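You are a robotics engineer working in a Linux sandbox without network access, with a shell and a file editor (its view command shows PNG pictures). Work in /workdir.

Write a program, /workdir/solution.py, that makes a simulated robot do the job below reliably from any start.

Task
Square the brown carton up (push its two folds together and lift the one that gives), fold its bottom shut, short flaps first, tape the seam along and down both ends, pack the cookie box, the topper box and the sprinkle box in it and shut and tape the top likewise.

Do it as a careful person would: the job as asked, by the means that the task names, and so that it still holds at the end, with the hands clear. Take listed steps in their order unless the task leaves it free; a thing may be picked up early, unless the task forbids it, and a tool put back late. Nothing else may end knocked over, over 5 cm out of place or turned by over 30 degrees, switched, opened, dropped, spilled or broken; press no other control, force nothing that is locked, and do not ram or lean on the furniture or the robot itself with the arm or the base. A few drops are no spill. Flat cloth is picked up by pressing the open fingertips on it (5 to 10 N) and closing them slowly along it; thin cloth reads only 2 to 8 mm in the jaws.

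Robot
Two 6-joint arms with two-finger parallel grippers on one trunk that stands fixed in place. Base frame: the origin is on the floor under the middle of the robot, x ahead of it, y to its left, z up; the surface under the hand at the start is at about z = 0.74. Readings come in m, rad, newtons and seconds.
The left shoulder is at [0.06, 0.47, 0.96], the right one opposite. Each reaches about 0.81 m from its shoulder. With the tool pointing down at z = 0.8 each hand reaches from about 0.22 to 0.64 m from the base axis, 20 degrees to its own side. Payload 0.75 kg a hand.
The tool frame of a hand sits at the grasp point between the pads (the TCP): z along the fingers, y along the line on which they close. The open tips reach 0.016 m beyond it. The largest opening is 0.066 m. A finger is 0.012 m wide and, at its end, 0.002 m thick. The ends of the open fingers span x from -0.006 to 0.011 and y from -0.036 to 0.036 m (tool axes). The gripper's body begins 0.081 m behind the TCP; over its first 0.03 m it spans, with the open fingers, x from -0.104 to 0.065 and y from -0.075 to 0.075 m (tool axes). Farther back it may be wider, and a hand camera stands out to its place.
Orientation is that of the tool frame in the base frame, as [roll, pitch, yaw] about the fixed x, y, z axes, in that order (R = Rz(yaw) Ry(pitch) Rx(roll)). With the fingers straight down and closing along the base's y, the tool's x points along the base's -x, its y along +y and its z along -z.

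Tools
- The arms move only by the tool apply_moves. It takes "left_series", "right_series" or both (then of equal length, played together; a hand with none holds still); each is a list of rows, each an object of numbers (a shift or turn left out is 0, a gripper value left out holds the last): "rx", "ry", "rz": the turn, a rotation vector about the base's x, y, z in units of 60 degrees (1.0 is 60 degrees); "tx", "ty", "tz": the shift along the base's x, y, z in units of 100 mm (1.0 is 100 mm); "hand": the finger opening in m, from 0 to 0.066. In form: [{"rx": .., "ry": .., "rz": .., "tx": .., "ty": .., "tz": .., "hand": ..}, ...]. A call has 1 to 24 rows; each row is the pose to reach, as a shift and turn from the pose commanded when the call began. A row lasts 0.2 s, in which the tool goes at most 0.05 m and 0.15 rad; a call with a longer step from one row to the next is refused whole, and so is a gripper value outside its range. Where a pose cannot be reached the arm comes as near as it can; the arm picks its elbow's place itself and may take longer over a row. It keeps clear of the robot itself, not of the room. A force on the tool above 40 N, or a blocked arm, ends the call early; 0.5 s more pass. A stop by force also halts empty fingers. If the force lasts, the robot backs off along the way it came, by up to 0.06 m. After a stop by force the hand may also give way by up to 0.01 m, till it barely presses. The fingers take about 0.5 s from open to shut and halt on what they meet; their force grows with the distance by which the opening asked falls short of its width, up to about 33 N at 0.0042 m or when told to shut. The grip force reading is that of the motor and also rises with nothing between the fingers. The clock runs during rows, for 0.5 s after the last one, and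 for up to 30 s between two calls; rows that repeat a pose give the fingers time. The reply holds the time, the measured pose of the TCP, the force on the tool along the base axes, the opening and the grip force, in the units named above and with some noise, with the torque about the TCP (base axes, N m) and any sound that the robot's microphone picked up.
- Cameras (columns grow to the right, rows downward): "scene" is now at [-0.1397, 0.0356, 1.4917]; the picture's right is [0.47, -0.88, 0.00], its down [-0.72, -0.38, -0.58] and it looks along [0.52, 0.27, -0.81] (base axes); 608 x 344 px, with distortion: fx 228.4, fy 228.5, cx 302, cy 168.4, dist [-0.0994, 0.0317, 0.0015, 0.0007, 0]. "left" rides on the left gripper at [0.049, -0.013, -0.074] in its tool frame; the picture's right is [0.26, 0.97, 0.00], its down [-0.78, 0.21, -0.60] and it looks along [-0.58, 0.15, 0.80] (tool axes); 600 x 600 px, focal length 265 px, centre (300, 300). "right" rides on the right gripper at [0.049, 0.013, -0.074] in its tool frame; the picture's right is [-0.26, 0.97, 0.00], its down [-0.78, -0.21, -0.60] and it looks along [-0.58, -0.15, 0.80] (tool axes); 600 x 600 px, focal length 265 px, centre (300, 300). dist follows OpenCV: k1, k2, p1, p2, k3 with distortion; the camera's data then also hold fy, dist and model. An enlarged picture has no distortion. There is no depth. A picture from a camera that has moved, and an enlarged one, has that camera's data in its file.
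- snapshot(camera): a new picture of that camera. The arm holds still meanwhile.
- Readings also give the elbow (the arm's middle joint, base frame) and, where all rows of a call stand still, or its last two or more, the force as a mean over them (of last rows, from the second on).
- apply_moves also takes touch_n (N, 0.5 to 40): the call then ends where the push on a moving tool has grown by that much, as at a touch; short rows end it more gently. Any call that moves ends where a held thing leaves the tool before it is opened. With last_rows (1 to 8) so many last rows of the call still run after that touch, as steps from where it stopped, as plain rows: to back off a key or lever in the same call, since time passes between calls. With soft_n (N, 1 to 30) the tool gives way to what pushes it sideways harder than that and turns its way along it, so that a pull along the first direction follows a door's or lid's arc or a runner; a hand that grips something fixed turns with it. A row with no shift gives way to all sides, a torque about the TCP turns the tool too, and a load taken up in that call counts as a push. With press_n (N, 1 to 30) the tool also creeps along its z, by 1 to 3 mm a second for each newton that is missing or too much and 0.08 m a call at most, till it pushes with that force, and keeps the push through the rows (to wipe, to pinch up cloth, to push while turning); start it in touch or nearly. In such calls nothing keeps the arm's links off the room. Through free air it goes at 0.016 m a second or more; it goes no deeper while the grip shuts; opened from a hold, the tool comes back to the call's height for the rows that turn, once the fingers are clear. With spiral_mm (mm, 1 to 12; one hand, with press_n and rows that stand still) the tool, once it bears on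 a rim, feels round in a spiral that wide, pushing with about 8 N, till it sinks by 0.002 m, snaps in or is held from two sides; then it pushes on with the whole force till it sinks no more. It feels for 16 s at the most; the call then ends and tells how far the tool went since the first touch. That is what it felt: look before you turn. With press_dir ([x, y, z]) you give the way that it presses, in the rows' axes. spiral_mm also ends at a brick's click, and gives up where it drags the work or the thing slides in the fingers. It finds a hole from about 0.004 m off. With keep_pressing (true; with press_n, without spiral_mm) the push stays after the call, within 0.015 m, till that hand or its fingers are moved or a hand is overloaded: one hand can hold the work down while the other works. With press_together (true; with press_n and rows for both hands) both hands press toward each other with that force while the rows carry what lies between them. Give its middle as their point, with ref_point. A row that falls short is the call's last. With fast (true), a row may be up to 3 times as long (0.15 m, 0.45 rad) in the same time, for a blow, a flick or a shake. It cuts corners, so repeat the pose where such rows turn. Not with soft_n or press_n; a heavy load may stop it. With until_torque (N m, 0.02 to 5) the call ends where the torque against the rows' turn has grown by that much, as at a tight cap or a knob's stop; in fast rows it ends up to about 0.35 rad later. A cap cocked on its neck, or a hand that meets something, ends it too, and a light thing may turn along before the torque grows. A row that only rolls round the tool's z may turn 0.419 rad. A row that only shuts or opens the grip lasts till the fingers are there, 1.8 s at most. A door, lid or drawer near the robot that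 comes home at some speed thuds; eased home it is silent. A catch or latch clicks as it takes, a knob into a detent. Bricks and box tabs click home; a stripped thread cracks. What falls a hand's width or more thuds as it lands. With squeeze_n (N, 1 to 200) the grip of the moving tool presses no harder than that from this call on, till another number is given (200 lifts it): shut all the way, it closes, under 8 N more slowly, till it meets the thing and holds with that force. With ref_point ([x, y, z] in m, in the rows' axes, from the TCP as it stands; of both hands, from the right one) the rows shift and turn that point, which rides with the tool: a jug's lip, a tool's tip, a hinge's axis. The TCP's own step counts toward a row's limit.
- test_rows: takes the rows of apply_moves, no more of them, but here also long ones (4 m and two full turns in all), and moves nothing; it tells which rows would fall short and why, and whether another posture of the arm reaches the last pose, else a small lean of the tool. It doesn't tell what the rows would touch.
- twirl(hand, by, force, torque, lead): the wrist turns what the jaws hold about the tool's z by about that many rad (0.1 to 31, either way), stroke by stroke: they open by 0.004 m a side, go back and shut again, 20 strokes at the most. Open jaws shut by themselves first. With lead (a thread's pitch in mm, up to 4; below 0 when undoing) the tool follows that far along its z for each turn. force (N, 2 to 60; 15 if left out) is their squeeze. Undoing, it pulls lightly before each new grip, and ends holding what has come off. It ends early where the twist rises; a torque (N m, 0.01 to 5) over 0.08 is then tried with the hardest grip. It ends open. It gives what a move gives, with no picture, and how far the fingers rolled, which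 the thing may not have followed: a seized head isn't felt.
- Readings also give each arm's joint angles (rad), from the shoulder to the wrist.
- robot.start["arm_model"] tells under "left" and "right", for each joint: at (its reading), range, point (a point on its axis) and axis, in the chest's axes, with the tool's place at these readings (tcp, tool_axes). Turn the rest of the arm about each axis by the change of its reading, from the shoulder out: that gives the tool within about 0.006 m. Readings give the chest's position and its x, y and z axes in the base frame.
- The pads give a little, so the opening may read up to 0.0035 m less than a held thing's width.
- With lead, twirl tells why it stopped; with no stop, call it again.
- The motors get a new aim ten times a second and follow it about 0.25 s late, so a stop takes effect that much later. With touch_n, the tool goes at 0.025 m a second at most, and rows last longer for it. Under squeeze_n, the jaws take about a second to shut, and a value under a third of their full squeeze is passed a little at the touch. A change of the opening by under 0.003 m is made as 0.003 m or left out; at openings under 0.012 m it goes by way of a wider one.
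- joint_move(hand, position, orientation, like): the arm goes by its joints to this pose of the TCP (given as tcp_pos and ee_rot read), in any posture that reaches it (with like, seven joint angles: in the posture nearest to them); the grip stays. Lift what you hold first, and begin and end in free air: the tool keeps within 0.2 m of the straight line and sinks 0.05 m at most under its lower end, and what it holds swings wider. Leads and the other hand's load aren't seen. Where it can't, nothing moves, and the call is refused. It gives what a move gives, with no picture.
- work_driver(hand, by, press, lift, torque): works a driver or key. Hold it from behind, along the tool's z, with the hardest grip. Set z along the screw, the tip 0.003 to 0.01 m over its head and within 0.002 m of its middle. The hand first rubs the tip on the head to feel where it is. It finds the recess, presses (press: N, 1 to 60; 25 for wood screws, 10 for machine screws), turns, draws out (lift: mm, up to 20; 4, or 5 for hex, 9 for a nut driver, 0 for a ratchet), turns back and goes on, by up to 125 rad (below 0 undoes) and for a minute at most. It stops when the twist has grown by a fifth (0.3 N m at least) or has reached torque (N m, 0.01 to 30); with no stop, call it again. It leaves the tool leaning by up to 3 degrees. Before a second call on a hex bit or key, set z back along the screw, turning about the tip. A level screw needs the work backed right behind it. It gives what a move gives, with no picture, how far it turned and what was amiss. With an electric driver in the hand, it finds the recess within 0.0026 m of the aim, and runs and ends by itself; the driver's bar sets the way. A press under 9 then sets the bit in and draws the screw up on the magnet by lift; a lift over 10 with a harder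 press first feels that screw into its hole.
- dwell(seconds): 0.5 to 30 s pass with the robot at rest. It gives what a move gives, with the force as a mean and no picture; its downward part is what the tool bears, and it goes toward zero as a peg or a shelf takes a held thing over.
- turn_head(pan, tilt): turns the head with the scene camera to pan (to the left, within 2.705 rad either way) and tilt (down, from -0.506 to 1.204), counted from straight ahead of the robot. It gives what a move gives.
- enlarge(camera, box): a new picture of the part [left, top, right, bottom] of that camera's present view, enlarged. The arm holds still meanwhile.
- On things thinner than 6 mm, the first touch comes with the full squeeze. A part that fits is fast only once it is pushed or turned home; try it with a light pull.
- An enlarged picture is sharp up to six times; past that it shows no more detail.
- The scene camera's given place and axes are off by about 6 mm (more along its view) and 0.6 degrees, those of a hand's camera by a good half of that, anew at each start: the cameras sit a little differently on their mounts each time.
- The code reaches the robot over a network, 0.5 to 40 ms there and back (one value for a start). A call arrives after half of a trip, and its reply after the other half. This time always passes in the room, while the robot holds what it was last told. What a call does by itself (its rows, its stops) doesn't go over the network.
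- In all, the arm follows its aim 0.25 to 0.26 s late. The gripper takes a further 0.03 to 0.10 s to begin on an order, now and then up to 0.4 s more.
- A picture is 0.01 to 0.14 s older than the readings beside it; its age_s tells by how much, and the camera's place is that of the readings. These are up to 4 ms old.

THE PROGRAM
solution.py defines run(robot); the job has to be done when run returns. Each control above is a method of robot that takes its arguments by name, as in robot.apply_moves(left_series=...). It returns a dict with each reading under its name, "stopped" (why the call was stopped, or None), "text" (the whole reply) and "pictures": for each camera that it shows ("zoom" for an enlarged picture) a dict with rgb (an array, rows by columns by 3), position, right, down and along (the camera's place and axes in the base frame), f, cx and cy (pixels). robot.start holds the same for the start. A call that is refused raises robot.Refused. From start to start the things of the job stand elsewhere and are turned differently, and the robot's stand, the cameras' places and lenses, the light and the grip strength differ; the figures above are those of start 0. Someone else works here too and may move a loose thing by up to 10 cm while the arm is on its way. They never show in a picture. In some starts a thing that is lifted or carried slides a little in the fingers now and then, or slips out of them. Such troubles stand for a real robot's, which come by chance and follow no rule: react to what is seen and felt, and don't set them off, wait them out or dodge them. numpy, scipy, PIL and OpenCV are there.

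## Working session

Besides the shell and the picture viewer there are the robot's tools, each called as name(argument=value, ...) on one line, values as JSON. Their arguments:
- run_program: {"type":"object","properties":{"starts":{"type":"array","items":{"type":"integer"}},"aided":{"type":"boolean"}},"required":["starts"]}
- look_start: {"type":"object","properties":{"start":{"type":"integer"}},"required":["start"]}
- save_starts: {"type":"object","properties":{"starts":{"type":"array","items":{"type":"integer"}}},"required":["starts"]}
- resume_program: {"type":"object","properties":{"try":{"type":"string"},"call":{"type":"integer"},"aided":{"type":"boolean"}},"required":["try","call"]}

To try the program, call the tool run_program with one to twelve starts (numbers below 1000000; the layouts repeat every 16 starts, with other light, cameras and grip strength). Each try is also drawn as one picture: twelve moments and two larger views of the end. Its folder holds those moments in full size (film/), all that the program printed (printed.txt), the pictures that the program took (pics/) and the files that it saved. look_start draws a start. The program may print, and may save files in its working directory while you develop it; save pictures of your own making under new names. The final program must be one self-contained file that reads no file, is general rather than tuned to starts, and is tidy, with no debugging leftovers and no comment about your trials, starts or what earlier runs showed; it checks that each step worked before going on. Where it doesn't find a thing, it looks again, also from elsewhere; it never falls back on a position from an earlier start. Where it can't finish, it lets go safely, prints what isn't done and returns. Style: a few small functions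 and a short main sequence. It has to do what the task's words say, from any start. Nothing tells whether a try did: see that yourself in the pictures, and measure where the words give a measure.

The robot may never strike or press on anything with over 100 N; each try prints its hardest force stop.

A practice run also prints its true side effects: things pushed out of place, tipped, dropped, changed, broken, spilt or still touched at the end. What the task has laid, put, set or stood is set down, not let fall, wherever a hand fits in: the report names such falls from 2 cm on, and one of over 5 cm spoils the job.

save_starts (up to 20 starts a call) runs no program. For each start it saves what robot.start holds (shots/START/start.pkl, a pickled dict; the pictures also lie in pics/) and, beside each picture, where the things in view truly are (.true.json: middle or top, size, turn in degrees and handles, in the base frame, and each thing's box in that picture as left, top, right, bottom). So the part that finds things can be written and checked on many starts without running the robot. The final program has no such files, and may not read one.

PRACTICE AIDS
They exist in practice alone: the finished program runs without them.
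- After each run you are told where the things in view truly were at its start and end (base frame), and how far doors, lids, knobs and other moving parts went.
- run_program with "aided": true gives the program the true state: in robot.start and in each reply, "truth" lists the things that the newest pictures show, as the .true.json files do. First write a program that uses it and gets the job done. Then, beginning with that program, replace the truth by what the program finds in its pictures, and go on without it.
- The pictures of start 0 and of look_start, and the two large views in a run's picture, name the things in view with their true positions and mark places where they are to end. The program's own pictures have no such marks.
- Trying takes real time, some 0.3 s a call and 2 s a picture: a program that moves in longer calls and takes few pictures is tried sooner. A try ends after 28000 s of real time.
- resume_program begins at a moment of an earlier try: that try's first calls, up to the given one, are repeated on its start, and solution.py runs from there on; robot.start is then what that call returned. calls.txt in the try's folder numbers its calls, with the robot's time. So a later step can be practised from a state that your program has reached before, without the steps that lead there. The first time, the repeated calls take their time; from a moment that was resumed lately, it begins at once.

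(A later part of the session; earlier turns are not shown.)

```bash
cd /workdir; cat src/f_top.py; cat dev/wrap.py dev/ed.py
```

```text
# ---------------------------------------------------------------- turning over and packing

def lay_on_end(b):
    """Lift the carton between two fingertips near one end, so that it swings round, and lower it on the other end."""
    carton = find_carton(b, 'bottom shut').spot

    def finger(hand, along, height, angle, squeeze=0.0, gap=0.0):
        side = SIDE[hand]
        R = rot(X, side * 12) @ rot(Y, angle + 180 * (side < 0)) @ rot(X, -side * 90)
        point = carton.at(along, side * (HALF_WIDTH + 0.002 + gap), TABLE + height - carton.c[2])
        return tip(point, carton.R @ R @ DOWN, 0, carton.R @ vec(0, -side * squeeze, 0))

    def play(*stops, **how):
        b.both(lambda hand: [finger(hand, *stop) for stop in stops], **how)

    for hand in SIDE:
        b.jump(hand, finger(hand, -0.06, 0.19, 0, gap=0.06), wrist_up=hand == 'right')
    play((-0.06, 0.12, 0, 0, 0.03))
    play((-0.06, 0.12, 0), (-0.06, 0.12, 0, 11), speed=0.05, touching=True)
    note(b, 'squeezed')
    play((-0.04, 0.19, 25, 11), (0.0, 0.25, 55, 11), speed=0.1, touching=True)
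    note(b, 'lifted')
    play((0.03, 0.25, 100, 11), speed=0.1, touching=True)
    note(b, 'rolled')
    play((0.04, 0.2, 92, 11), (0.04, 0.173, 90, 11), (0.04, 0.165, 90, 5), speed=0.06, touching=True)
    note(b, 'lowered')
    play((0.04, 0.165, 90, 0, 0.03), (0.04, 0.27, 70, 0, 0.09))
    b.park()
    b.at['carton'] = Spot(vec(*carton.at(0.04, 0)[:2], ON_END), carton.yaw)


def stand_on_bottom(b):
    """Take the carton, which lies on its end, by a long flap and stand it on its taped bottom."""
    goal = packing_place(b)
    swing = ((0.1, ON_END + 0.02, 5), (0.5, ON_END + 0.035, 35), (0.9, ON_END, 65), (1, ON_BOTTOM + 0.02, 90))
    tip_up(b, find_carton(b, 'on end').spot, {'right': vec(-0.105, -HALF_WIDTH, 0)}, swing, goal)
    b.at['carton'] = goal


def splay_long_flaps(b):
    """Bend both long flaps outwards, so that a hand gets down into the carton."""
    carton = find_carton(b, 'upright').spot

    def finger(hand, angle, rho=0.05, off=-0.007, effort=0.0):
        out = SIDE[hand] * Y
        return tip(on_flap(carton, out, -angle, rho, off), leaning(carton, out, 10 + angle / 8) @ rot(Z, -90 * SIDE[hand]), 0,
                   effort * crease_push(carton, out, -angle, rho))

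    b.both(lambda hand: [Way(finger(hand, 0, 0.13, 0.05).p, carton.R @ DOWN, 0), finger(hand, 0, 0.105, -0.022)])
    b.both(lambda hand: [finger(hand, 0, 0.05, -0.022)], speed=0.1)
    note(b, 'inside')
    b.both(lambda hand: [finger(hand, angle, effort=1) for angle in (0, 10, 20, 35, 50, 65, 80, 95)], speed=0.07, hold=10,
           touching=True)
    note(b, 'splayed')
    b.both(lambda hand: [finger(hand, 65), finger(hand, 45, 0.06, -0.02), finger(hand, 35, 0.13, -0.02)])
    b.park()


# For each box: its place along the carton, what it stands on, and how the hand leans to keep off the near flap.
FLOOR = -0.042
SLOTS = {'cookie box': (-0.048, 0, 15), 'topper box': (0.02, 0, 0), 'sprinkle box': (-0.042, 0.038, 12)}
GRIP_DEPTH = 0.003


def pick_up(b, name):
    def grasping(box):
        R = reaching(hand, [box.c]) @ rot(Z, -wrap(box.yaw - heading(box.c - SHOULDER[hand]), 180))
        return Way(box.c + Z * (BOXES[name][2] / 2 - GRIP_DEPTH), R, OPEN)

    hand = nearer_hand(b.at[name].c)
    b.go(hand, *[moved(grasping(b.at[name]), up * Z) for up in (0.13, 0.05)])
    if not (box := close_look(b, hand, name)):
        raise Trouble(f'the {name} is no longer where it was')
    grasp = grasping(box)
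    R = grasp.R
    b.go(hand, moved(grasp, -0.03 * R[:, 2]))
    b.go(hand, moved(grasp, -0.011 * R[:, 2]), speed=0.05, touching=True)
    note(b, 'astride')
    if b.arm[hand].lag()[2] < -0.005:
        raise Trouble(f'a finger meets the top of the {name}')
    b.go(hand, grasp, speed=0.05, touching=True)
    b.grip(hand, 0, 15)
    note(b, 'gripped')
    if abs(b.arm[hand].gap() - BOXES[name][1] + 0.001) > 0.005:
        raise Trouble(f'the {name} is not between the fingers')
    b.put_back[hand] = lambda: b.go(hand, moved(grasp, 0.2 * Z, 0), moved(grasp, 0.02 * Z, 0), moved(grasp, 0.001 * Z, 0), touching=True)
    b.go(hand, moved(b.arm[hand].want, 0.06 * Z), Way(box.c + 0.21 * Z - 0.08 * unit(box.c - SHOULDER[hand]) * vec(1, 1, 0),
                                                      outward(hand, box.c)))
    return hand


def put_in(b, hand, name):
    carton, side, (along, base, lean), height = b.at['carton'], SIDE[hand], SLOTS[name], BOXES[name][2]

    def over(x, y, bottom, lean=0):
        R = carton.R @ rot(Y, lean) @ rot(Z, -90 * side) @ DOWN
        return Way(carton.at(x, side * y, bottom + height / 2) - R[:, 2] * (height / 2 - GRIP_DEPTH), R)

    b.go(hand, over(0, 0.2, 0.125), over(0, 0.08, 0.125), over(0, 0.012, 0.075))
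    note(b, 'over')
    rest = FLOOR + base + BOXES[name][1] / 2 * sin(lean)
    b.go(hand, over(along / 3, 0, 0.06), over(along / 2, 0, rest + 0.035, lean / 2), over(along, 0, rest + 0.012, lean), speed=0.1)
    b.go(hand, over(along, 0, rest - 0.001, lean), speed=0.04, touching=True)
    note(b, 'set down')
    b.grip(hand, min(OPEN, BOXES[name][1] + 0.012), 200)
    b.put_back.clear()
    del b.at[name]
    b.go(hand, over(along + 0.03 * sin(lean), 0, rest + 0.03, lean), over(0, 0.02, 0.075), speed=0.12)
    hand_view(b, hand)
    b.go(hand, over(0, 0.09, 0.125))
    b.park(hand)


def pack(b, name):
    find(b, name)
    make_room(b, [name], [(b.at['carton'], PACKING_ROOM)], PICKING_REACH)
    find_carton(b, 'upright', splay=45)
    put_in(b, pick_up(b, name), name)


def shut_top(b):
    """Fold the short flaps; the far one is bent far in so that it stays, the near one is held till a long flap covers it."""
    carton = find_carton(b, 'upright', splay=45).spot

    def finger(hand, angle, rho, lean, off=0.008, effort=0.0):
        out = -SIDE[hand] * X
        R = carton.R @ rot(Y, -SIDE[hand] * lean) @ rot(X, -25 * SIDE[hand]) @ DOWN
        return tip(on_flap(carton, out, angle, rho, off, 0.025), R, 0, effort * crease_push(carton, out, angle, rho))

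    b.both(lambda hand: [finger(hand, 0, 0.115, 8, 0.035), finger(hand, 0, 0.05, 12, 0.028)])
    b.both(lambda hand: [finger(hand, angle, 0.05, 12, 0.008 - angle / 25000, 1) for angle in (0, 10, 20, 35, 50, 65, 80, 95)],
           speed=0.07, touching=True)
    note(b, 'short shut')
    b.go('left', b.arm['left'].want._replace(load=wrench(-8 * Z, 0 * Z)), touching=True)
    b.braced('right', finger('right', 115, 0.043, 8, 0.005, 1), finger('right', 138, 0.038, 5, 0.007, 1),
             finger('right', 160, 0.034, 4, 0.008, 1.3), speed=0.06)
    b.call('dwell', seconds=8)
    note(b, 'far tucked')
    b.braced('right', finger('right', 130, 0.035, 5), finger('right', 90, 0.045, 5, 0.02), finger('right', 90, 0.05, 0, 0.09))
    note(b, 'far free')
    fold_long_flap(b, carton, 'right', HOLD_AT + 0.04, -60)
    b.go('left', moved(b.arm['left'].want, 0.02 * Z), moved(b.arm['left'].want, carton.R @ vec(0, 0.04, 0.1)))
    fold_long_flap(b, carton, 'left', HOLD_AT, -60)
    take_over(b, carton)


def slide_shut(b):
    """Slide the carton, its flaps held shut, to where the gun gets down both ends although it stands low."""
    goal = Spot(vec(0.503, max(-0.065, b.gun_home.c[1] + 0.21), ON_BOTTOM), -42)
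    for _ in range(4):
        carton = find_carton(b, 'top shut').spot
        if carton.near(goal, 0.009, 3):
            return
        held = {'left': b.arm['left'].want, 'right': on_long_flap(carton, 'right', 0.07, push=-8 * Z)}

        def sliding(hand, share, effort=0.45):
            way, spot = held[hand], carton.toward(goal, share)
            local = (way.p - carton.c) @ carton.R
            pull = effort * (2 - way.load[2]) * unit(goal.at(*local) - way.p)
            return Way(spot.at(*local), spot.R @ carton.R.T @ way.R, way.gap, way.load + wrench(pull, 0 * Z))

        b.go('right', moved(held['right'], carton.R @ vec(0, -0.04, 0.08)), moved(held['right'], 0.015 * Z))
        b.go('right', held['right'], speed=0.06, touching=True)
        b.both(lambda hand: [sliding(hand, share) for share in (0, 0.25, 0.5, 0.75, 1)] + [sliding(hand, 1, 0)],
               speed=0.06, touching=True)
        note(b, 'slid')
        b.go('right', moved(b.arm['right'].want, 0.015 * Z), moved(b.arm['right'].want, goal.R @ vec(0, -0.04, 0.08)))
        b.park('right')
    raise Trouble('the carton does not slide to where it is taped')
"""dev wrapper: builds the program from src/, with truth stubs, checkpoints and logs"""
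import os,re,glob,pickle,time,types,sys,json,traceback
import numpy as np
np.set_printoptions(precision=3,suppress=True,linewidth=170)
def build(parts):
    m=types.ModuleType('main'); sys.modules['main']=m
    src=''.join(open(f).read() for f in sorted(glob.glob('/workdir/src/*.py')) if os.path.basename(f)[0] in parts)
    open('main_used.py','w').write(src); exec(compile(src,'main_used.py','exec'),m.__dict__); return m
def startno(): return int(re.search(r'start(\d+)',os.getcwd()).group(1))
G=types.SimpleNamespace(L={},pic='zoom',n=0,truth={},t0=time.time(),last=None,k=0,cam=None)
def T(): return G.truth
def hook(m):
    orig=m.Bench.call
    def call(b,tool,**k):
        class R:
            def __getattr__(s,name):
                def f(**kk):
                    r=getattr(real,name)(**kk); G.n+=1; G.last=r if 'clock' in r else G.last
                    if 'truth' in r:
                        G.now={t['name'].replace('brown carton','c'):t for t in r['truth']}; G.truth.update(G.now)
                    odd={a:v for a,v in r.items() if not a.startswith(('left_','right_','chest','head')) and a not in('truth','pictures','stopped','text','clock') and 'allow a turn' not in a and 'stop' not in a}
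                    if odd.get('heard') in('rip',): odd.pop('heard')
                    if (odd or r['stopped']) and name not in('enlarge','snapshot'): print('  !!',G.n,str(r['stopped'])[:120],str(odd)[:260])
                    if name in('enlarge','snapshot'):
                        G.pic,pic=list(r['pictures'].items())[0]
                        pickle.dump(dict(pic=pic,truth=G.now if 'truth' in r else {},tag=G.tag,read={a:v for a,v in G.last.items() if a.startswith(('left_','right_'))},args=kk,mount={k:v.copy() for k,v in b.mount.items()},off={h:a.offset.copy() for h,a in b.arm.items()},at={n:(x.c,x.yaw) for n,x in b.at.items()}),open(f'see/{G.n:03d}_{G.tag}_{G.pic[0]}.pkl','wb'))
                    return r
                return f
        real=b.robot; b.robot=R()
        try: return orig(b,tool,**k)
        finally: b.robot=real
    lead=m.Arm.lead
    def lead2(a,way,q=None):
        r=lead(a,way,q); q=a.q; w=np.linalg.norm(way.p-m.WRIST*way.R[:,2]-m.SHOULDER[a.hand]); ey=.47-.3059*np.sin(q[1]+.1974)*np.sin(q[0])
        bad='elbow %.3f'%ey if a.hand=='left' and ey>.53 else 'wrist %.3f'%w if w>.585 else 'limit %s'%q if min((q-m.JOINT_RANGE[:,0]).min(),(m.JOINT_RANGE[:,1]-q).min())<.02 else 'sing %s'%q if abs(q[4])<.2 else None
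        if bad and G.warn!=(G.n,a.hand): G.warn=G.n,a.hand; print('  ??',G.n+1,a.hand,bad,way.p)
        return r
    m.Arm.lead=lead2; G.warn=0
    m.Bench.call=call; G.tag='x'; G.now={}
    m.note=lambda b,tag,*a: note(m,b,tag,*a); m.seen=lambda b,*a: seen(m,b,*a)
def cframe():
    """centre and axes (right->left wall, front->back, bottom->top)"""
    from scipy.spatial.transform import Rotation as Rot
    A=np.array; mm=[];t=[]; N=G.now; th=90
    for k in('left','right','back'):
        if f'c {k} wall' in N: th=N[f'c {k} wall']['now']; th=180-th if k=='back' else th
    d=A([-np.cos(np.radians(th)),np.sin(np.radians(th)),0])
    W={'front':-.0765*d,'back':.0765*d,'left':A([.1115,0,0]),'right':A([-.1115,0,0])}
    for k,p in W.items():
        for e,s in(('bottom',-1),('top',1)):
            f=N.get(f'c {k} {e} flap')
            if f: mm.append(p+A([0,0,s*(.048 if k in('front','back') else .0445)])); t.append(f['pivot'])
        f=N.get(f'c {k} wall')
        if f: mm.append(p); t.append(f['centre'])
    if len(t)<3: return None
    mm=A(mm);t=A(t); r,e=Rot.align_vectors(t-t.mean(0),mm-mm.mean(0))
    return t.mean(0)-r.apply(mm.mean(0)),r.as_matrix(),th
def true_gun(m,b):
    from scipy.spatial.transform import Rotation as Rot
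    t=G.truth['red tape gun']; R=b.arm['right'].pose().R; c=np.array(t['centre']); v=c-t['handles'][0]
    return c,Rot.align_vectors([m.unit(v),-R[:,1]],[m.unit(m.vec(.0934,.017,0)),m.Y],weights=[1,1])[0].as_matrix()
def note(m,b,tag,extra=''):
    o=f'[{G.n} {G.last["clock"]:.0f}s] {tag}:'
    o+=' '+' '.join(sorted(k[2].upper()*(k[2:6]=='back')+k[2]*(k[2:6]!='back')+k.split()[2][0]+'%.0f'%t['now'] for k,t in G.now.items() if 'now' in t and abs(t['now'])>.7))
    f=cframe()
    if f: o+=f' c={np.round(f[0]*1000).astype(int)} y{(m.heading(f[1][:,1])+45)%180-135:.0f} t{np.degrees(np.arccos(min(1,abs(f[1][2,2])))):.0f}'
    for h,a in b.arm.items():
        if abs(a.want.p[1])<.399 or a.want.p[2]<1.03: o+=f' {h[0]}{np.round(a.lag()*1000).astype(int)}w{a.gap()*1000:.0f}'
    if tag in('astride','gripped'):
        for n in m.BOXES:
            for h,a in b.arm.items():
                if n in G.now and np.linalg.norm(a.pose().p-G.now[n]['centre'])<.05: o+=f" {n[:3]}{np.round((G.now[n]['centre']-a.pose().p)@a.pose().R*1000,1)}"
    if tag in('over','set down','upright','far free') and f:
        k=true_carton(m,b.at['carton'])
        for n in m.BOXES:
            if n in G.now: p=(np.array(G.now[n]['centre'])-k.c)@k.R*1000; o+=f' {n[:3]}{np.round(p).astype(int)}' if abs(p[1])<80 else ''
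    if hasattr(extra,'stop') and 'red tape gun' not in G.truth: r=extra; extra=''; o=f'[{G.n}] {tag} {np.round(r.stop*(1000,1000,1)).astype(int)} lag{np.round(r.lag()*1000).astype(int)} sh{np.round(r.shift*1000).astype(int)} {b.heard[:9]}'
    if hasattr(extra,'stop'):
        r=extra; c,G_=true_gun(m,b); f=cframe(); k=true_carton(m,r.carton); p=(c+G_@m.ROLLER-k.c)@k.R*1000; a=b.arm['right']; tq=np.dot(a.reading['right_wrist_torque'],k.R[:,1])
        o=f'[{G.n}] {tag} {np.round(r.stop*(1000,1000,1)).astype(int)} true{np.round(p).astype(int)} cant{np.round(np.degrees(G_[:,2]@k.R)[[0,2]]).astype(int)} lag{np.round(r.lag()*1000).astype(int)} sh{np.round(r.shift*1000).astype(int)} Tq{tq:.2f} w{a.gap()*1000:.1f} c{np.round((k.c-r.carton.c)*1000).astype(int)}{k.yaw-r.carton.yaw:.0f} {b.heard[:9]} g{np.round((np.array(G.truth['red tape gun']['handles'][0])-a.pose().p)@a.pose().R*1000).astype(int)}'; extra=''
    print(re.sub(r'\[ +','[',re.sub(' +',' ',o)),extra)
def true_carton(m,old):
    f=cframe()
    if f is None: return old
    return m.Spot(f[0],old.yaw+m.wrap(m.heading(f[1][:,0])-old.yaw,180))
def zoom(m,b,P,half,tag):
    G.tag=tag
    if G.cam is None: G.cam=b.call('snapshot',camera='scene')['pictures']['scene']
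    c=G.cam; d=P-c['position']; z=d@c['along']; x,y=d@c['right']/z,d@c['down']/z; r2=x*x+y*y; g=1+c['dist'][0]*r2+c['dist'][1]*r2*r2
    u,v=c['cx']+c['f']*x*g,c['cy']+c['f']*y*g; h=half*c['f']/z; H,W=c['rgb'].shape[:2]; w=h*W/H
    return b.call('enlarge',camera='scene',box=[int(max(0,u-w)),int(max(0,v-h)),int(min(W,u+w)),int(min(H,v+h))])
def wrist(m,b,h,tag): G.tag=tag; return b.call('snapshot',camera=h)
def true_flat(m):
    i=G.truth['c inside']; a=i['yaw']; c=m.vec(*i['top'])+m.rot(m.Z,a+90)@m.vec(.0415,-.075,0); return m.Spot(m.vec(c[0],c[1],.74),a+90)
def seen(m,b,name,v,q):
    I=lambda x:str(np.round(np.array(x)*1000).astype(int)); t=G.truth; o=None
    if name=='calibration': o='cam%s%s L%s R%s miss%s'%(np.degrees(v[:3]).round(1),I(v[3:6]),np.degrees(v[6:11]).round(1),np.degrees(v[12:17]).round(1),I([np.linalg.norm(x) for x in q]))
    elif name=='tip': o=I(v)
    elif name=='roll': o='%.1f q%.2f'%(v,q)
    elif name=='tape': o=' '.join(k[:4]+str(np.round(x*100).astype(int)) for k,x in v.items())
    elif name=='roller':
        o='%s %.0f %.0f q%.2f'%(I(v[:2]),v[2],v[3],q)
        if 'red tape gun' in t: c,G_=true_gun(m,b); o='err%s '%I((np.append(v[:2],0)-c-G_@m.ROLLER)[:2]@b.at['carton'].R[:2,:2])+o[o.index(']')+1:]
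    elif name=='carton':
        f=cframe(); o='%s %s %.0f skew%.0f fl%.0f,%.0f q%.2f'%(v.state,I(v.spot.c[:2]),v.spot.yaw,v.skew,*v.flaps.values(),q)
        if f: o+=' err%s%.1f'%(I((v.spot.c-f[0])[:2]),m.wrap(v.spot.yaw-m.heading(f[1][:,0] if v.state!='on end' else f[1][:,1]),90))
    else:
        o='%s%.0f q%.2f'%(I(v[:2]),v[2],q)
        if t:
            k=true_flat(m) if name=='flat' else t['red tape gun' if name=='gun' else name]; k=k if name=='flat' else m.Spot(k['centre'],k['yaw'])
            e=m.vec(*v[:2])-k.c[:2]; a=m.wrap(v[2]-k.yaw,360 if name=='gun' else 180); o+=' err%s%.1f'%(I(e@k.R[:2,:2]),a)
            old=G.L.get(name); G.L[name]=k
            if old and old.near(k,.002,1) and G.pic=='zoom' and np.linalg.norm(e)<.01 and abs(a)<5 and q>.75: return
    print(re.sub(r'\[ +','[',re.sub(' +',' ',f'  see[{G.n}] {name[:6]}{"" if G.pic=="zoom" else "@"+G.pic} {o}')))
    if name=='carton' and G.now: note(m,b,v.state)
def play(robot,m,steps,stop=None):
    os.makedirs('st',exist_ok=True); os.makedirs('see',exist_ok=True); out=sys.stdout; sys.stdout=open('log.txt','w',buffering=1)
    b=m.Bench(robot); G.last=robot.start; first=0
    G.now={t['name'].replace('brown carton','c'):t for t in robot.start.get('truth',[])}; G.truth.update(G.now)
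    key=lambda r:(round(r['clock'],1),tuple(np.round(r['left_tcp_pos'],2)),tuple(np.round(r['right_tcp_pos'],2)))
    if robot.start['clock']>0:
        best=None
        for f in sorted(glob.glob(f'/workdir/runs/*_start{startno()}/st/*.ck')):
            if os.getcwd() in f: continue
            d=pickle.load(open(f,'rb'))
            e=abs(d['key'][0]-robot.start['clock'])+20*np.abs(np.subtract(d['key'][1:],key(robot.start)[1:])).sum()
            if best is None or e<=best[0]: best=e,f,d
        e,f,d=best; print('resumed',f[14:],'%.2f'%e)
        b.__dict__.update(d['b']); G.n=d['n']; G.truth={**d['truth'],**G.now}; G.cam=d['cam']
        for a in b.arm.values(): a.reading=robot.start
        first=[s[0] for s in steps].index(d['next']) if d['next'] in [s[0] for s in steps] else 0
    def save(name):
        st={k:v for k,v in b.__dict__.items() if k not in('robot','put_back')}
        for a in b.arm.values(): a.reading={k:v for k,v in a.reading.items() if k not in('pictures','truth','text')}
        r=st.get('r')
        if r: r.b=None
        pickle.dump(dict(b=st,n=G.n,truth=G.truth,cam=G.cam,next=name,key=key(G.last)),open(f'st/{G.n:03d}_{name}.ck','wb'))
    for name,f in steps[first:]:
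        save(name); G.tag=name
        if name==stop: print('stop before',name,'call',G.n); break
        print(f'== {name} call {G.n} t={G.last["clock"]:.0f} rt={time.time()-G.t0:.0f}')
        try: f(b)
        except Exception as e:
            print('FAILED',name,repr(e)[:200],[f'{x.name}:{x.lineno}' for x in traceback.extract_tb(e.__traceback__)][1:5]); note(m,b,'fail')
            try: G.tag='fail'; m.scene_view(b,m.vec(.4,.03,.82),.22)
            except Exception: pass
            break
    sys.stdout=out; L=open('log.txt').read().splitlines(); print('\n'.join([l[:170] for l in L if l.startswith(('FAIL','stop b')) or '!!' in l and 'heard' not in l][-4:]),'rt',int(time.time()-G.t0))
    return b
def sub(f,a,b):
    f='/workdir/'+f; s=open(f).read(); assert s.count(a)==1,(a,s.count(a)); open(f,'w').write(s.replace(a,b))
def cut(f,a,b,new):
    """replace from the start of a up to (not including) b"""
    f='/workdir/'+f; s=open(f).read(); assert s.count(a)==1,(a,s.count(a)); i=s.index(a); j=s.index(b,i+1) if b else len(s); open(f,'w').write(s[:i]+new+s[j:])
```

```bash
cd /workdir; ls runs | tail -12; grep -h "reach" runs/061_*/log.txt | head -10; grep -h "reach" runs/06*/calls.txt | head -5; nproc; free -g | head -2; df -h /workdir | tail -1
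```

```text
060_start16
060_start19
060_start20
060_start21
060_start22
060_start25
061_start22
061_start24
061_start25
061_start26
061_start28
061_start31
  !! 31 None {'left hand out of reach, approached as far as the arm can': "row 6 (row 6: the arm can't take that pose from this posture; short by 0.004 m and 0.0 rad)"}
  !! 37 None {'left hand out of reach, approached as far as the arm can': "row 6 (row 6: the arm can't take that pose from this posture; short by 0.005 m and 0.0 rad)"}
  !! 38 None {'left hand out of reach, approached as far as the arm can': "row 3 (row 3: the arm can't take that pose from this posture; short by 0.019 m and 0.017 rad)"}
Trouble: left hand out of reach, approached as far as the arm can
  !! 44 None {'left hand out of reach, approached as far as the arm can': "row 6 (row 6: the arm can't take that pose from this posture; short by 0.006 m and 0.0 rad)"}
  !! 45 None {'left hand out of reach, approached as far as the arm can': "row 3 (row 3: the arm can't take that pose from this posture; short by 0.019 m and 0.017 rad)"}
Trouble: left hand out of reach, approached as far as the arm can
  !! 51 None {'left hand out of reach, approached as far as the arm can': "row 6 (row 6: the arm can't take that pose from this posture; short by 0.012 m and 0.017 rad)"}
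Trouble: left hand out of reach, approached as far as the arm can
  !! 57 None {'left hand out of reach, approached as far as the arm can': "row 6 (row 6: the arm can't take that pose from this posture; short by 0.006 m and 0.0 rad)"}
2
               total        used        free      shared  buff/cache   available
Mem:               3           0           3           0           0           3
/dev/vda        252G  3.2G   78G   4% /
```

```bash
cd /workdir; cat runs/061_start25/log.txt | cut -c1-200 | head -230
```

```text
== survey call 0 t=0 rt=0
 see[15] calibr cam[-0.8 -0.4 -0.5][-7 6 -10] L[0.5 -0.1 -0.5 0.2 1.1] R[0.8 -0.2 -0.4 -1.3 2.4] miss[28 43 1 3 2 2 3 1 1 1 2 2]
 see[17] gun [455 -326]3 q0.90 err[-1 -1]-0.9
 see[17] flat [415 80]191 q0.98 err[-3 -2]0.4
 see[17] cookie [351 357]76 q0.95 err[4 -5]0.6
 see[17] topper [617 261]77 q0.85 err[-2 -1]-0.7
 see[17] sprink [535 -162]182 q0.83 err[-3 -3]-3.7
 see[19] roll@left -3.5 q0.97
 see[19] tip@left [-3 0]
 see[20] roll@right 1.3 q0.99
 see[20] tip@right [0 8]
== open call 21 t=27 rt=73
[24 30s] pressed: Bw178 lw2 c=[418 82 748] y12 t90 l[0 -1 -2]w0 
[25 32s] drawn: lw2 c=[418 81 738] y11 t90 l[-2 2 -3]w0 
 see[28] cookie [313 452]74 q0.94 err[4 -5]-2.4
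[30 39s] pressed: Bw178 lw2 c=[418 82 747] y29 t90 l[1 -1 -6]w0 
[31 40s] drawn: Bw178 lw2 c=[418 82 747] y29 t90 l[-1 1 -6]w0 
 see[34] topper [589 258]78 q0.85 err[-3 0]-1.3
  ?? 36 left sing [ 0.709  0.4    2.212 -0.03   0.181  0.044] [0.358 0.216 0.767]
[36 48s] pressed: Bw178 lw2 c=[418 82 748] y12 t90 l[4 -1 -1]w0 r[3 1 -6]w0 
  ?? 37 left sing [ 0.709  0.4    2.212 -0.03   0.181  0.044] [0.358 0.216 0.767]
[37 49s] drawn: Bw178 lw2 c=[424 62 748] y-0 t90 l[-10 -2 -2]w0 r[-3 -1 -7]w0 
 see[40] flat [421 59]-1 q0.98 err[-2 -3]0.4
[45 62s] edge: Bw178 lw2 c=[425 61 748] y-3 t90 l[-2 3 -1]w0 r[-2 -4 -1]w0 up 6.4 10.4 out -3.0 -4.4
[46 65s] opened 35: Bw143 lw37 c=[428 77 790] y-3 t90 l[-3 -1 2]w0 r[-5 -3 -5]w0 spread -1.9
[47 66s] opened 65: Bw110 lw70 c=[424 105 819] y1 t90 l[2 2 3]w0 r[0 -4 -4]w0 
[49 70s] opened 95: Bw74 ft1 lw106 c=[431 154 822] y2 t90 l[0 -5 5]w0 r[-6 3 1]w36 
[50 72s] alone: Bw76 ft1 lw104 c=[429 155 816] y-113 t90 l[0 0 2]w0 r[-5 1 1]w36 
[52 79s] overbent: Bw45 ft1 lw135 c=[429 195 796] y-23 t90 l[-1 -1 1]w0 r[-1 -3 -6]w36 
== stand call 55 t=85 rt=248
 see[56] carton tube [425 157] -1 skew3 fl-0,-0 q0.99 err[-4 -3]0.2
[56 85s] tube: Bw92 lw88 c=[429 160 819] y8 t90 
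[59 92s] pinched: Bw90 ft1 lw90 rb-2 rw90 c=[429 159 819] y-1 t90 l[-2 5 0]w2 r[0 -4 -2]w2 
[60 95s] swung: Bw92 ft1 lw88 rb-1 rw88 c=[350 1 872] y-88 t1 l[2 0 3]w2 r[1 -1 2]w2 
== tuck call 64 t=101 rt=296
 see[65] carton open [345 -2] -85 skew5 fl0,0 q0.97 err[-6 0]2.3
[65 101s] open: lb-1 lw87 rw87 c=[351 -2 864] y-87 t0 
[68 116s] tucked: Bt-2 Bw91 ft4 lb154 lw89 rb155 rw89 c=[347 -2 864] y-88 t0 l[4 6 -2]w0 r[5 -4 -3]w0 
== swing call 70 t=120 rt=359
 see[71] carton tucked [346 -3] -88 skew3 fl4,-4 q0.98 err[-3 -2]0.3
[71 120s] tucked: lb93 lw89 rb93 rw89 c=[349 -2 864] y-88 t0 
 see[78] carton tucked [367 11] -27 skew7 fl0,-1 q0.92 err[-8 -1]0.1
[78 133s] tucked: Bw93 lb93 lw87 c=[375 12 864] y-27 t0 
== shut_bottom call 78 t=133 rt=395
 see[79] carton tucked [367 11] -27 skew6 fl0,-1 q0.93 err[-8 -2]0.3
[79 133s] tucked: Bw93 lb93 lw87 c=[375 12 864] y-27 t0 
[83 143s] left shut: Bb90 Bw91 fb1 ft1 lb93 lw89 rb93 rw89 c=[372 11 864] y-27 t0 l[-4 -2 1]w0 r[1 1 3]w2 
[87 150s] right shut: Bb90 Bw91 fb90 ft2 lb93 lw89 rb93 rw89 c=[372 10 864] y-27 t0 l[-3 0 1]w0 r[-1 0 -2]w0 
[88 153s] slid: Bb90 Bw88 fb90 ft1 lb93 lw92 rb93 rw92 c=[376 9 864] y-27 t0 l[-3 -1 0]w0 r[8 -6 -2]w0 
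[92 160s] held: Bb90 Bw88 fb90 ft1 lb93 lw92 rb93 rw92 c=[376 9 864] y-27 t0 l[-4 -1 -4]w60 
== gun call 92 t=160 rt=477
 see[93] carton bottom shut [369 9] -27 skew3 fl-0,-0 q0.97 err[-7 0]-0.0
[93 160s] bottom shut: Bb90 Bw88 fb90 ft1 lb93 lw92 rb93 c=[376 9 864] y-27 t0 l[-4 -1 -4]w60 
[100 170s] gun gripped: Bb90 Bw88 fb90 ft1 lb93 lw92 rb93 c=[376 9 864] y-27 t0 l[-3 -2 -4]w60 r[0 0 1]w27 
[101 172s] reared: Bb90 Bw88 fb90 ft1 lb93 lw92 rb93 c=[376 9 864] y-27 t0 l[-3 -2 -4]w60 r[0 0 3]w22 
== far call 102 t=175 rt=539
 see[108] roller err[-12 -7] 0 -1 q0.74
[108] felt top [85 62 -35] true[85 -48 61] cant[-1 0] lag[1 1 -2] sh[0 -45 4] Tq0.55 w21.8 c[6 1 0]0 g[-53 -9 -8] 
[114] roll [125 2 -52] true[125 3 3] cant[1 0] lag[3 0 -6] sh[-2 6 4] Tq-0.79 w21.8 c[6 0 0]-0 rip g[-56 -6 -8] 
[115] roll [125 35 -52] true[124 -2 20] cant[1 1] lag[4 4 5] sh[-5 6 4] Tq-0.89 w22.6 c[5 0 0]-0 rip g[-55 -3 -8] 
[116] far top [125 50 -49] true[121 -2 33] cant[1 1] lag[4 4 6] sh[-8 6 4] Tq-0.83 w23.0 c[5 0 0]-0 g[-54 -3 -8] 
[117] far top [125 62 -49] true[121 1 42] cant[0 1] lag[3 2 4] sh[-13 6 4] Tq-0.97 w23.4 c[5 0 0]-0 rip g[-53 -1 -8] 
[118] far top [125 74 -49] true[120 1 52] cant[0 1] lag[3 3 5] sh[-16 6 4] Tq-1.05 w23.8 c[5 0 0]-0 g[-52 1 -8] 
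[119] far top [125 86 -49] true[111 4 68] cant[0 0] lag[11 1 -1] sh[-18 6 4] Tq-0.27 w24.2 c[4 1 0]0 rip g[-52 2 -8] 
== along call 120 t=197 rt=614
 see[126] roller err[-7 -3] -1 2 q0.70
[126] felt top [85 62 0] true[82 10 62] cant[0 -2] lag[3 0 -2] sh[-8 6 10] Tq0.15 w21.8 c[3 2 0]-0 g[-43 -8 -8] 
[128] roll [85 62 0] true[92 -3 61] cant[0 -1] lag[-1 2 1] sh[0 -4 10] Tq0.42 w21.8 c[3 2 0]-0 rip g[-43 -9 -7] 
[129] roll [99 62 0] true[102 -2 61] cant[0 0] lag[2 -2 0] sh[-2 -4 9] Tq0.37 w21.8 c[3 2 0]-0 g[-43 -8 -7] 
[130] roll [65 62 0] true[76 -9 61] cant[-1 1] lag[-7 4 0] sh[-2 -4 9] Tq0.19 w21.8 c[3 2 0]-0 rip g[-43 -9 -6] 
[131] roll [30 62 0] true[42 -8 61] cant[-1 0] lag[-7 3 0] sh[-2 -4 9] Tq0.24 w21.8 c[3 2 0]-0 rip g[-43 -9 -6] 
[132] roll [-3 62 0] true[10 -7 61] cant[-1 0] lag[-7 4 0] sh[-2 -4 9] Tq0.19 w21.8 c[3 2 0]-0 rip g[-43 -9 -6] 
[134] roll [-30 62 8] true[-18 -8 61] cant[-1 1] lag[-5 3 0] sh[-2 -4 9] Tq0.02 w21.8 c[3 2 0]-0 rip g[-42 -9 -6] 
[135] roll [-60 62 8] true[-48 -10 61] cant[-1 1] lag[-5 4 0] sh[-2 -4 9] Tq0.00 w21.8 c[3 2 0]-0 rip g[-41 -9 -5] 
[136] roll [-90 62 8] true[-81 -9 61] cant[0 1] lag[-1 4 0] sh[-2 -4 9] Tq0.06 w21.8 c[3 2 0]-0 rip g[-41 -10 -4] 
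[137] near top [-127 62 8] true[-122 -6 53] cant[0 2] lag[3 1 7] sh[-2 -4 10] Tq0.19 w21.8 c[3 2 0]-0 rip g[-41 -10 -5] 
== near call 138 t=222 rt=718
  !! 139 None {'heard': 'snap'}
 see[144] roller err[-2 -1] 2 -0 q0.79
[144] felt top [-90 62 80] true[-77 -9 60] cant[-2 0] lag[2 0 -2] sh[-2 -4 0] Tq-0.56 w21.8 c[4 2 0]0 g[-34 5 -3] 
  !! 151 None {'heard': 'snap, rip'}
[151] roll [-125 37 80] true[-126 -3 34] cant[-3 0] lag[-2 -1 2] sh[-17 3 6] Tq0.68 w21.8 c[4 2 0]0 snap, rip g[-35 4 -2] 
[152] roll [-125 20 80] true[-125 -10 17] cant[-4 1] lag[-1 1 0] sh[-15 3 6] Tq0.55 w21.8 c[4 2 0]0 g[-35 3 -1] 
[153] roll [-125 5 80] true[-125 -11 3] cant[-4 1] lag[0 2 0] sh[-14 3 6] Tq0.63 w21.8 c[4 2 0]0 rip g[-35 2 -1] 
  !! 157 None {'heard': 'snap'}
[157] cut [-130 5 30] true[-130 -12 -2] cant[-2 4] lag[3 2 2] sh[-9 3 6] Tq0.59 w21.8 c[4 2 0]-0 snap g[-38 -8 -1] 
 see[166] carton bottom shut [367 9] -26 skew4 fl-0,-0 q0.97 err[-7 -2]0.6
[166 266s] bottom shut: Bb90 Bw90 fb90 lb94 lw90 c=[374 11 864] y-27 t0 
 see[170] tape@right far [0 4 7 8 8 7 8 9 10] near[-7 -6 -4 -5 -4 -4 -4 -2 -5] seam[41 43 47 48 51 52 52 54 56 56 57 59]
 see[171] gun [459 -336]2 q0.93 err[-1 -1]-0.1
== flip call 171 t=273 rt=873
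 see[172] carton bottom shut [365 10] -27 skew5 fl-0,0 q0.96 err[-8 -1]-0.1
[172 273s] bottom shut: Bb90 Bw90 fb90 lb94 lw90 c=[374 11 864] y-27 t0 
[176 281s] squeezed: Bb90 Bw90 fb90 lb94 lw90 rb93 rw90 c=[374 10 864] y-26 t0 l[3 1 2]w0 r[-1 -3 -3]w0 
[177 284s] lifted: Bb90 Bw90 fb90 lb93 lw90 rb93 rw90 c=[391 -2 933] y-25 t72 l[4 2 -1]w0 r[-2 1 -4]w0 
[178 286s] rolled: Bb90 Bw90 fb90 lb93 lw90 rb93 rw90 c=[386 -4 930] y-26 t75 l[2 2 2]w0 r[-1 -1 -5]w0 
[179 288s] lowered: Bb90 Bw90 fb90 lb93 lw90 rb92 rw90 c=[409 -16 854] y-26 t90 l[7 6 -2]w0 r[2 3 0]w0 
== upright call 182 t=296 rt=937
 see[183] carton on end [402 -17] -24 skew-0 fl-0,0 q0.98 err[-6 -1]2.0
[183 296s] on end: fb90 lw90 c=[409 -16 853] y-26 t90 
[186 302s] pinched: Bb90 Bw90 fb90 lb92 lw90 rb92 rw90 c=[406 -17 854] y-24 t90 r[0 0 -1]w2 
[187 306s] swung: Bb90 Bw90 fb90 ft-2 lb92 lw90 rb92 rw90 c=[373 14 808] y-18 t2 r[-2 2 2]w2 
== splay call 191 t=312 rt=973
 see[192] carton upright [366 17] -18 skew0 fl2,-1 q0.98 err[-7 0]0.1
[192 312s] upright: Bw90 c=[373 17 790] y-18 t0 
[194 318s] inside: Bb90 Bw90 fb90 ft-1 lb92 lw90 rb92 rw90 c=[373 17 790] y-18 t0 l[0 1 -1]w0 r[1 1 0]w0 
[195 323s] splayed: Bb90 Bt-92 Bw90 fb90 ft-93 lb91 lw90 rb91 rw90 c=[368 7 790] y-19 t0 l[1 2 0]w0 r[2 -4 -1]w0 
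== cookie call 197 t=328 rt=1008
 see[199] carton upright [362 5] -19 skew0 fl-50,-47 q0.98 err[-8 -2]-0.4
[199 328s] upright: Bt-49 Bw90 ft-50 c=[370 8 790] y-19 t0 
 see[201] cookie@left [319 458]76 q0.82 err[-3 0]-0.2
[203 334s] astride: Bt-49 Bw90 ft-50 rw90 c=[370 8 790] y-19 t0 l[0 -1 1]w66 coo[3.5 -0.9 25.6] 
[205 337s] gripped: Bt-49 Bw90 ft-50 rw90 c=[370 8 790] y-19 t0 l[-1 -1 2]w55 coo[4.1 1.1 14.2] 
[207 345s] over: Bb90 Bt-49 Bw90 fb90 ft-50 lb91 lw90 rb91 rw90 c=[370 8 790] y-19 t0 l[1 0 2]w55 coo[-4 19 93] 
[209 348s] set down: Bb90 Bt-49 Bw90 fb90 ft-50 lb91 lw90 rb91 rw90 c=[370 8 790] y-19 t0 l[-2 -1 1]w55 coo[-49 9 -17] 
== topper call 214 t=356 rt=1054
 see[216] carton upright [363 5] -19 skew0 fl-51,-47 q0.98 err[-7 -3]-0.2
[216 356s] upright: Bt-49 Bw90 ft-50 c=[370 8 790] y-19 t0 coo[-52 9 -24] 
 see[218] topper@left [586 253]78 q0.85 err[-9 2]-0.9
[220 362s] astride: Bb90 Bt-49 Bw90 lb91 lw90 c=[370 7 790] y-19 t0 l[-3 2 -1]w66 top[10.4 -3.3 25.9] 
[222 365s] gripped: Bb90 Bt-49 Bw90 lb91 lw90 c=[370 7 790] y-19 t0 l[-6 3 -3]w50 top[10.1 0.5 16.5] 
[224 373s] over: Bb90 Bt-49 Bw90 fb90 ft-50 lb91 lw90 rb90 rw90 c=[370 8 790] y-19 t0 l[0 3 -4]w50 coo[-52 9 -24] top[-2 14 93] 
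[226 376s] set down: Bb90 Bt-49 Bw90 fb90 ft-50 lb90 lw90 rb90 rw90 c=[370 8 790] y-19 t0 l[-1 0 -2]w50 coo[-52 9 -24] top[18 5 -25] 
== sprinkle call 231 t=384 rt=1128
[234 388s] pressed: Bb90 Bt-49 Bw90 fb90 ft-50 lb90 lw90 rb90 rw90 c=[369 8 790] y-19 t0 r[2 0 -6]w0 
[235 389s] drawn: Bb90 Bt-49 Bw90 fb90 ft-50 lb90 lw90 rb90 rw90 c=[369 8 790] y-19 t0 r[-2 2 -6]w0 
 see[238] sprink [549 -182]-176 q0.81 err[-3 -2]-1.2
 see[239] carton upright [361 5] -19 skew0 fl-51,-47 q0.94 err[-8 -2]-0.0
[239 393s] upright: Bt-49 Bw90 ft-50 c=[369 8 790] y-19 t0 coo[-54 10 -24] top[17 5 -27] 
 see[241] sprink@right [548 -179]-174 q0.76 err[-4 1]0.7
[243 398s] astride: Bb90 Bt-49 Bw90 fb90 ft-50 lb90 lw90 rb90 c=[369 7 790] y-19 t0 r[-2 -1 0]w66 spr[0. -1.8 26.4] 
[245 401s] gripped: Bb90 Bt-49 Bw90 fb90 ft-50 lb90 lw90 rb90 c=[369 7 790] y-19 t0 r[-3 -2 -1]w46 spr[1.1 -4.3 15.9] 
[247 406s] over: Bb90 Bt-49 Bw90 fb90 ft-50 lb90 lw90 rb90 rw90 c=[369 8 790] y-19 t0 r[-1 -1 -1]w46 coo[-54 10 -24] top[17 5 -27] spr[2 -21 93] 
[249 409s] set down: Bb90 Bt-49 Bw90 fb90 ft-50 lb90 lw90 rb90 rw90 c=[369 8 790] y-19 t0 r[-1 -1 -3]w46 coo[-53 11 -23] top[17 5 -27] spr[-38 -9 19] 
== shut_top call 254 t=416 rt=1200
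 see[255] carton upright [362 5] -19 skew0 fl-51,-47 q0.92 err[-7 -2]-0.0
[255 416s] upright: Bt-49 Bw90 ft-50 c=[369 8 790] y-19 t0 coo[-54 10 -24] top[17 5 -27] spr[-41 -9 13] 
  ?? 256 right wrist 0.598 [ 0.508 -0.026  0.964]
[257 422s] short shut: Bb90 Bt-50 Bw90 fb90 ft-50 lb90 lt100 lw90 rb90 rt92 rw90 c=[368 9 790] y-20 t0 l[1 5 -5]w0 r[-11 7 -2]w0 
[260 433s] far tucked: Bb90 Bt-54 Bw90 fb90 ft-50 lb90 lt151 lw90 rb90 rt99 rw90 c=[371 10 790] y-18 t0 l[2 2 0]w0 r[3 -9 -2]w0 
[261 434s] far free: Bb90 Bt-54 Bw90 fb90 ft-50 lb90 lt91 lw90 rb90 rt99 rw90 c=[371 10 790] y-18 t0 l[2 1 0]w0 r[-2 -4 -5]w0 coo[-54 10 -24] top[17 5 -27] spr[-41 -9 13] 
[263 441s] right shut: Bb90 Bt-54 Bw90 fb90 ft90 lb90 lt91 lw90 rb90 rt99 rw90 c=[372 11 790] y-18 t0 l[2 2 0]w0 r[-1 0 -2]w0 
[266 448s] left shut: Bb90 Bt90 Bw90 fb90 ft90 lb90 lt91 lw90 rb90 rt90 rw90 c=[373 13 790] y-18 t0 l[-3 -1 0]w0 r[-2 -4 -2]w0 
[267 450s] slid: Bb90 Bt90 Bw90 fb90 ft90 lb90 lt91 lw90 rb90 rt90 rw90 c=[374 13 790] y-18 t0 l[-4 0 1]w0 r[13 -11 -2]w0 
[271 456s] held: Bb90 Bt90 Bw90 fb90 ft90 lb90 lt91 lw90 rb90 rt90 rw90 c=[374 13 790] y-17 t0 l[-6 -2 -4]w60 
== slide call 271 t=456 rt=1325
 see[272] carton top shut [365 13] -18 skew-0 fl-0,0 q0.97 err[-9 1]-0.1
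[272 456s] top shut: Bb90 Bt90 Bw90 fb90 ft90 lb90 lt91 lw90 rb90 rt90 rw90 c=[374 13 790] y-17 t0 l[-6 -2 -4]w60 
[275 465s] slid: Bb90 Bt90 Bw90 fb90 ft90 lb90 lt91 lw90 rb90 rt90 rw90 c=[512 -61 790] y-39 t0 l[-5 -1 -4]w60 r[-1 -4 -1]w0 
 see[278] carton top shut [508 -61] -39 skew0 fl0,-0 q0.97 err[-4 0]0.5
[278 469s] top shut: Bb90 Bt90 Bw90 fb90 ft90 lb90 lt91 lw90 rb90 rt90 rw90 c=[512 -61 790] y-39 t0 l[-5 -1 -4]w60 
== gun2 call 278 t=469 rt=1377
 see[279] carton top shut [507 -61] -39 skew0 fl-0,-0 q0.96 err[-5 0]0.3
[279 469s] top shut: Bb90 Bt90 Bw90 fb90 ft90 lb90 lt91 lw90 rb90 rt90 rw90 c=[512 -61 790] y-39 t0 l[-5 -1 -4]w60 
[286 478s] gun gripped: Bb90 Bt90 Bw90 fb90 ft90 lt91 rb90 rt90 rw90 c=[512 -61 790] y-40 t0 l[-5 -1 -4]w60 r[1 0 0]w27 
[287 481s] reared: Bb90 Bt90 Bw90 fb90 ft90 lb90 lt91 rb90 rt90 rw90 c=[512 -61 790] y-39 t0 l[-5 -1 -4]w60 r[0 1 2]w22 
== far2 call 288 t=484 rt=1436
 see[295] roller err[-7 -9] -0 -0 q0.73
[295] felt top [85 62 -35] true[90 -42 62] cant[-1 -1] lag[-3 0 -2] sh[0 -45 5] Tq0.38 w21.8 c[5 0 0]-0 g[-53 -8 -9] 
[301] roll [125 2 -52] true[126 7 8] cant[0 -1] lag[2 -3 -9] sh[-1 3 5] Tq-0.65 w21.8 c[5 0 0]-0 rip g[-55 -6 -9] 
[302] roll [125 35 -52] true[124 4 28] cant[-1 0] lag[3 1 2] sh[-2 3 5] Tq-0.80 w22.2 c[5 0 0]-0 rip g[-54 -5 -9] 
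[303] far top [125 50 -49] true[124 1 40] cant[0 0] lag[2 2 3] sh[-5 3 5] Tq-0.74 w22.2 c[5 0 0]-0 rip g[-54 -4 -9] 
[304] far top [125 62 -49] true[104 6 65] cant[2 0] lag[17 -4 -8] sh[-7 3 5] Tq-0.09 w22.2 c[5 0 0]-0 rip g[-54 -4 -7] 
== along2 call 305 t=505 rt=1509
 see[311] roller err[-5 -3] -2 1 q0.68
[311] felt top [85 62 0] true[89 1 62] cant[0 1] lag[-2 0 -3] sh[-5 3 6] Tq0.21 w21.8 c[5 0 0]-0 rip g[-47 -8 -6] 
[313] roll [85 62 0] true[88 -1 62] cant[0 1] lag[-7 2 0] sh[-8 2 6] Tq0.31 w21.8 c[5 0 0]-0 g[-47 -8 -6] 
[314] roll [99 62 0] true[91 1 62] cant[0 2] lag[-3 -3 0] sh[-15 2 6] Tq0.31 w21.8 c[5 0 0]-0 g[-47 -8 -5] 
[315] roll [65 62 0] true[66 -7 62] cant[0 2] lag[-11 3 0] sh[-15 2 6] Tq0.17 w21.8 c[5 0 0]-0 rip g[-47 -9 -5] 
[316] roll [30 62 0] true[31 -7 62] cant[0 2] lag[-11 4 0] sh[-15 2 6] Tq0.18 w21.8 c[5 0 0]-0 rip g[-47 -9 -4] 
[317] roll [-3 62 0] true[-1 -6 61] cant[0 2] lag[-11 4 0] sh[-15 2 6] Tq0.15 w21.8 c[5 0 0]-0 rip g[-47 -9 -4] 
[319] roll [-30 62 8] true[-29 -8 62] cant[-1 3] lag[-8 4 0] sh[-15 2 6] Tq0.07 w21.8 c[5 0 0]-0 rip g[-46 -8 -3] 
[320] roll [-60 62 8] true[-61 -8 62] cant[-1 3] lag[-7 3 0] sh[-15 2 6] Tq0.02 w21.8 c[5 0 0]-0 rip g[-46 -9 -2] 
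[321] roll [-90 62 8] true[-89 -5 62] cant[0 2] lag[-8 3 -1] sh[-15 2 6] Tq0.06 w21.8 c[5 0 0]-0 rip g[-45 -9 -3] 
[322] near top [-127 62 8] true[-132 -9 52] cant[0 4] lag[-2 4 10] sh[-15 2 7] Tq0.13 w21.8 c[5 0 0]-0 rip g[-46 -10 -2] 
== near2 call 323 t=529 rt=1601
 see[332] roller err[5 -3] 3 -2 q0.81
[332] felt top [-90 62 80] true[-95 0 60] cant[-2 0] lag[2 -4 -3] sh[-15 2 3] Tq-0.06 w21.8 c[5 0 0]-0 g[-37 2 -1] 
[340] roll [-125 37 80] true[-127 -9 34] cant[-5 0] lag[-2 -3 -7] sh[-12 2 -3] Tq0.73 w21.8 c[5 0 0]-0 rip g[-38 2 1] 
[341] roll [-125 20 80] true[-126 -9 19] cant[-5 0] lag[-1 -6 -9] sh[-10 2 -3] Tq0.51 w21.8 c[5 0 0]-0 rip g[-38 2 1] 
[342] roll [-125 5 74] true[-125 -17 -2] cant[-5 2] lag[-1 1 -3] sh[-9 2 -3] Tq0.65 w22.2 c[5 0 0]-0 rip g[-39 1 2] 
[346] cut [-130 5 30] true[-132 -20 -4] cant[-2 6] lag[3 2 1] sh[-7 2 -3] Tq0.55 w22.2 c[5 0 0]-0 g[-42 -8 2] 
  !! 347 None {'heard': 'snap'}
 see[355] carton top shut [508 -63] -38 skew-0 fl0,0 q0.97
[355 574s] top shut: ft90 lt91 
  ?? 357 right wrist 0.592 [ 0.603 -0.265  0.88 ]
 see[359] tape@right far [11 14 7 7 8 8 9 10 12] near[11 10 8 10 12 10 10 11 12] seam[55 54 54 56 55 56 56 57 57 59 59 60]
 see[360] gun [460 -335]1 q0.93 err[-2 -2]-0.7
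stop before end call 360
```

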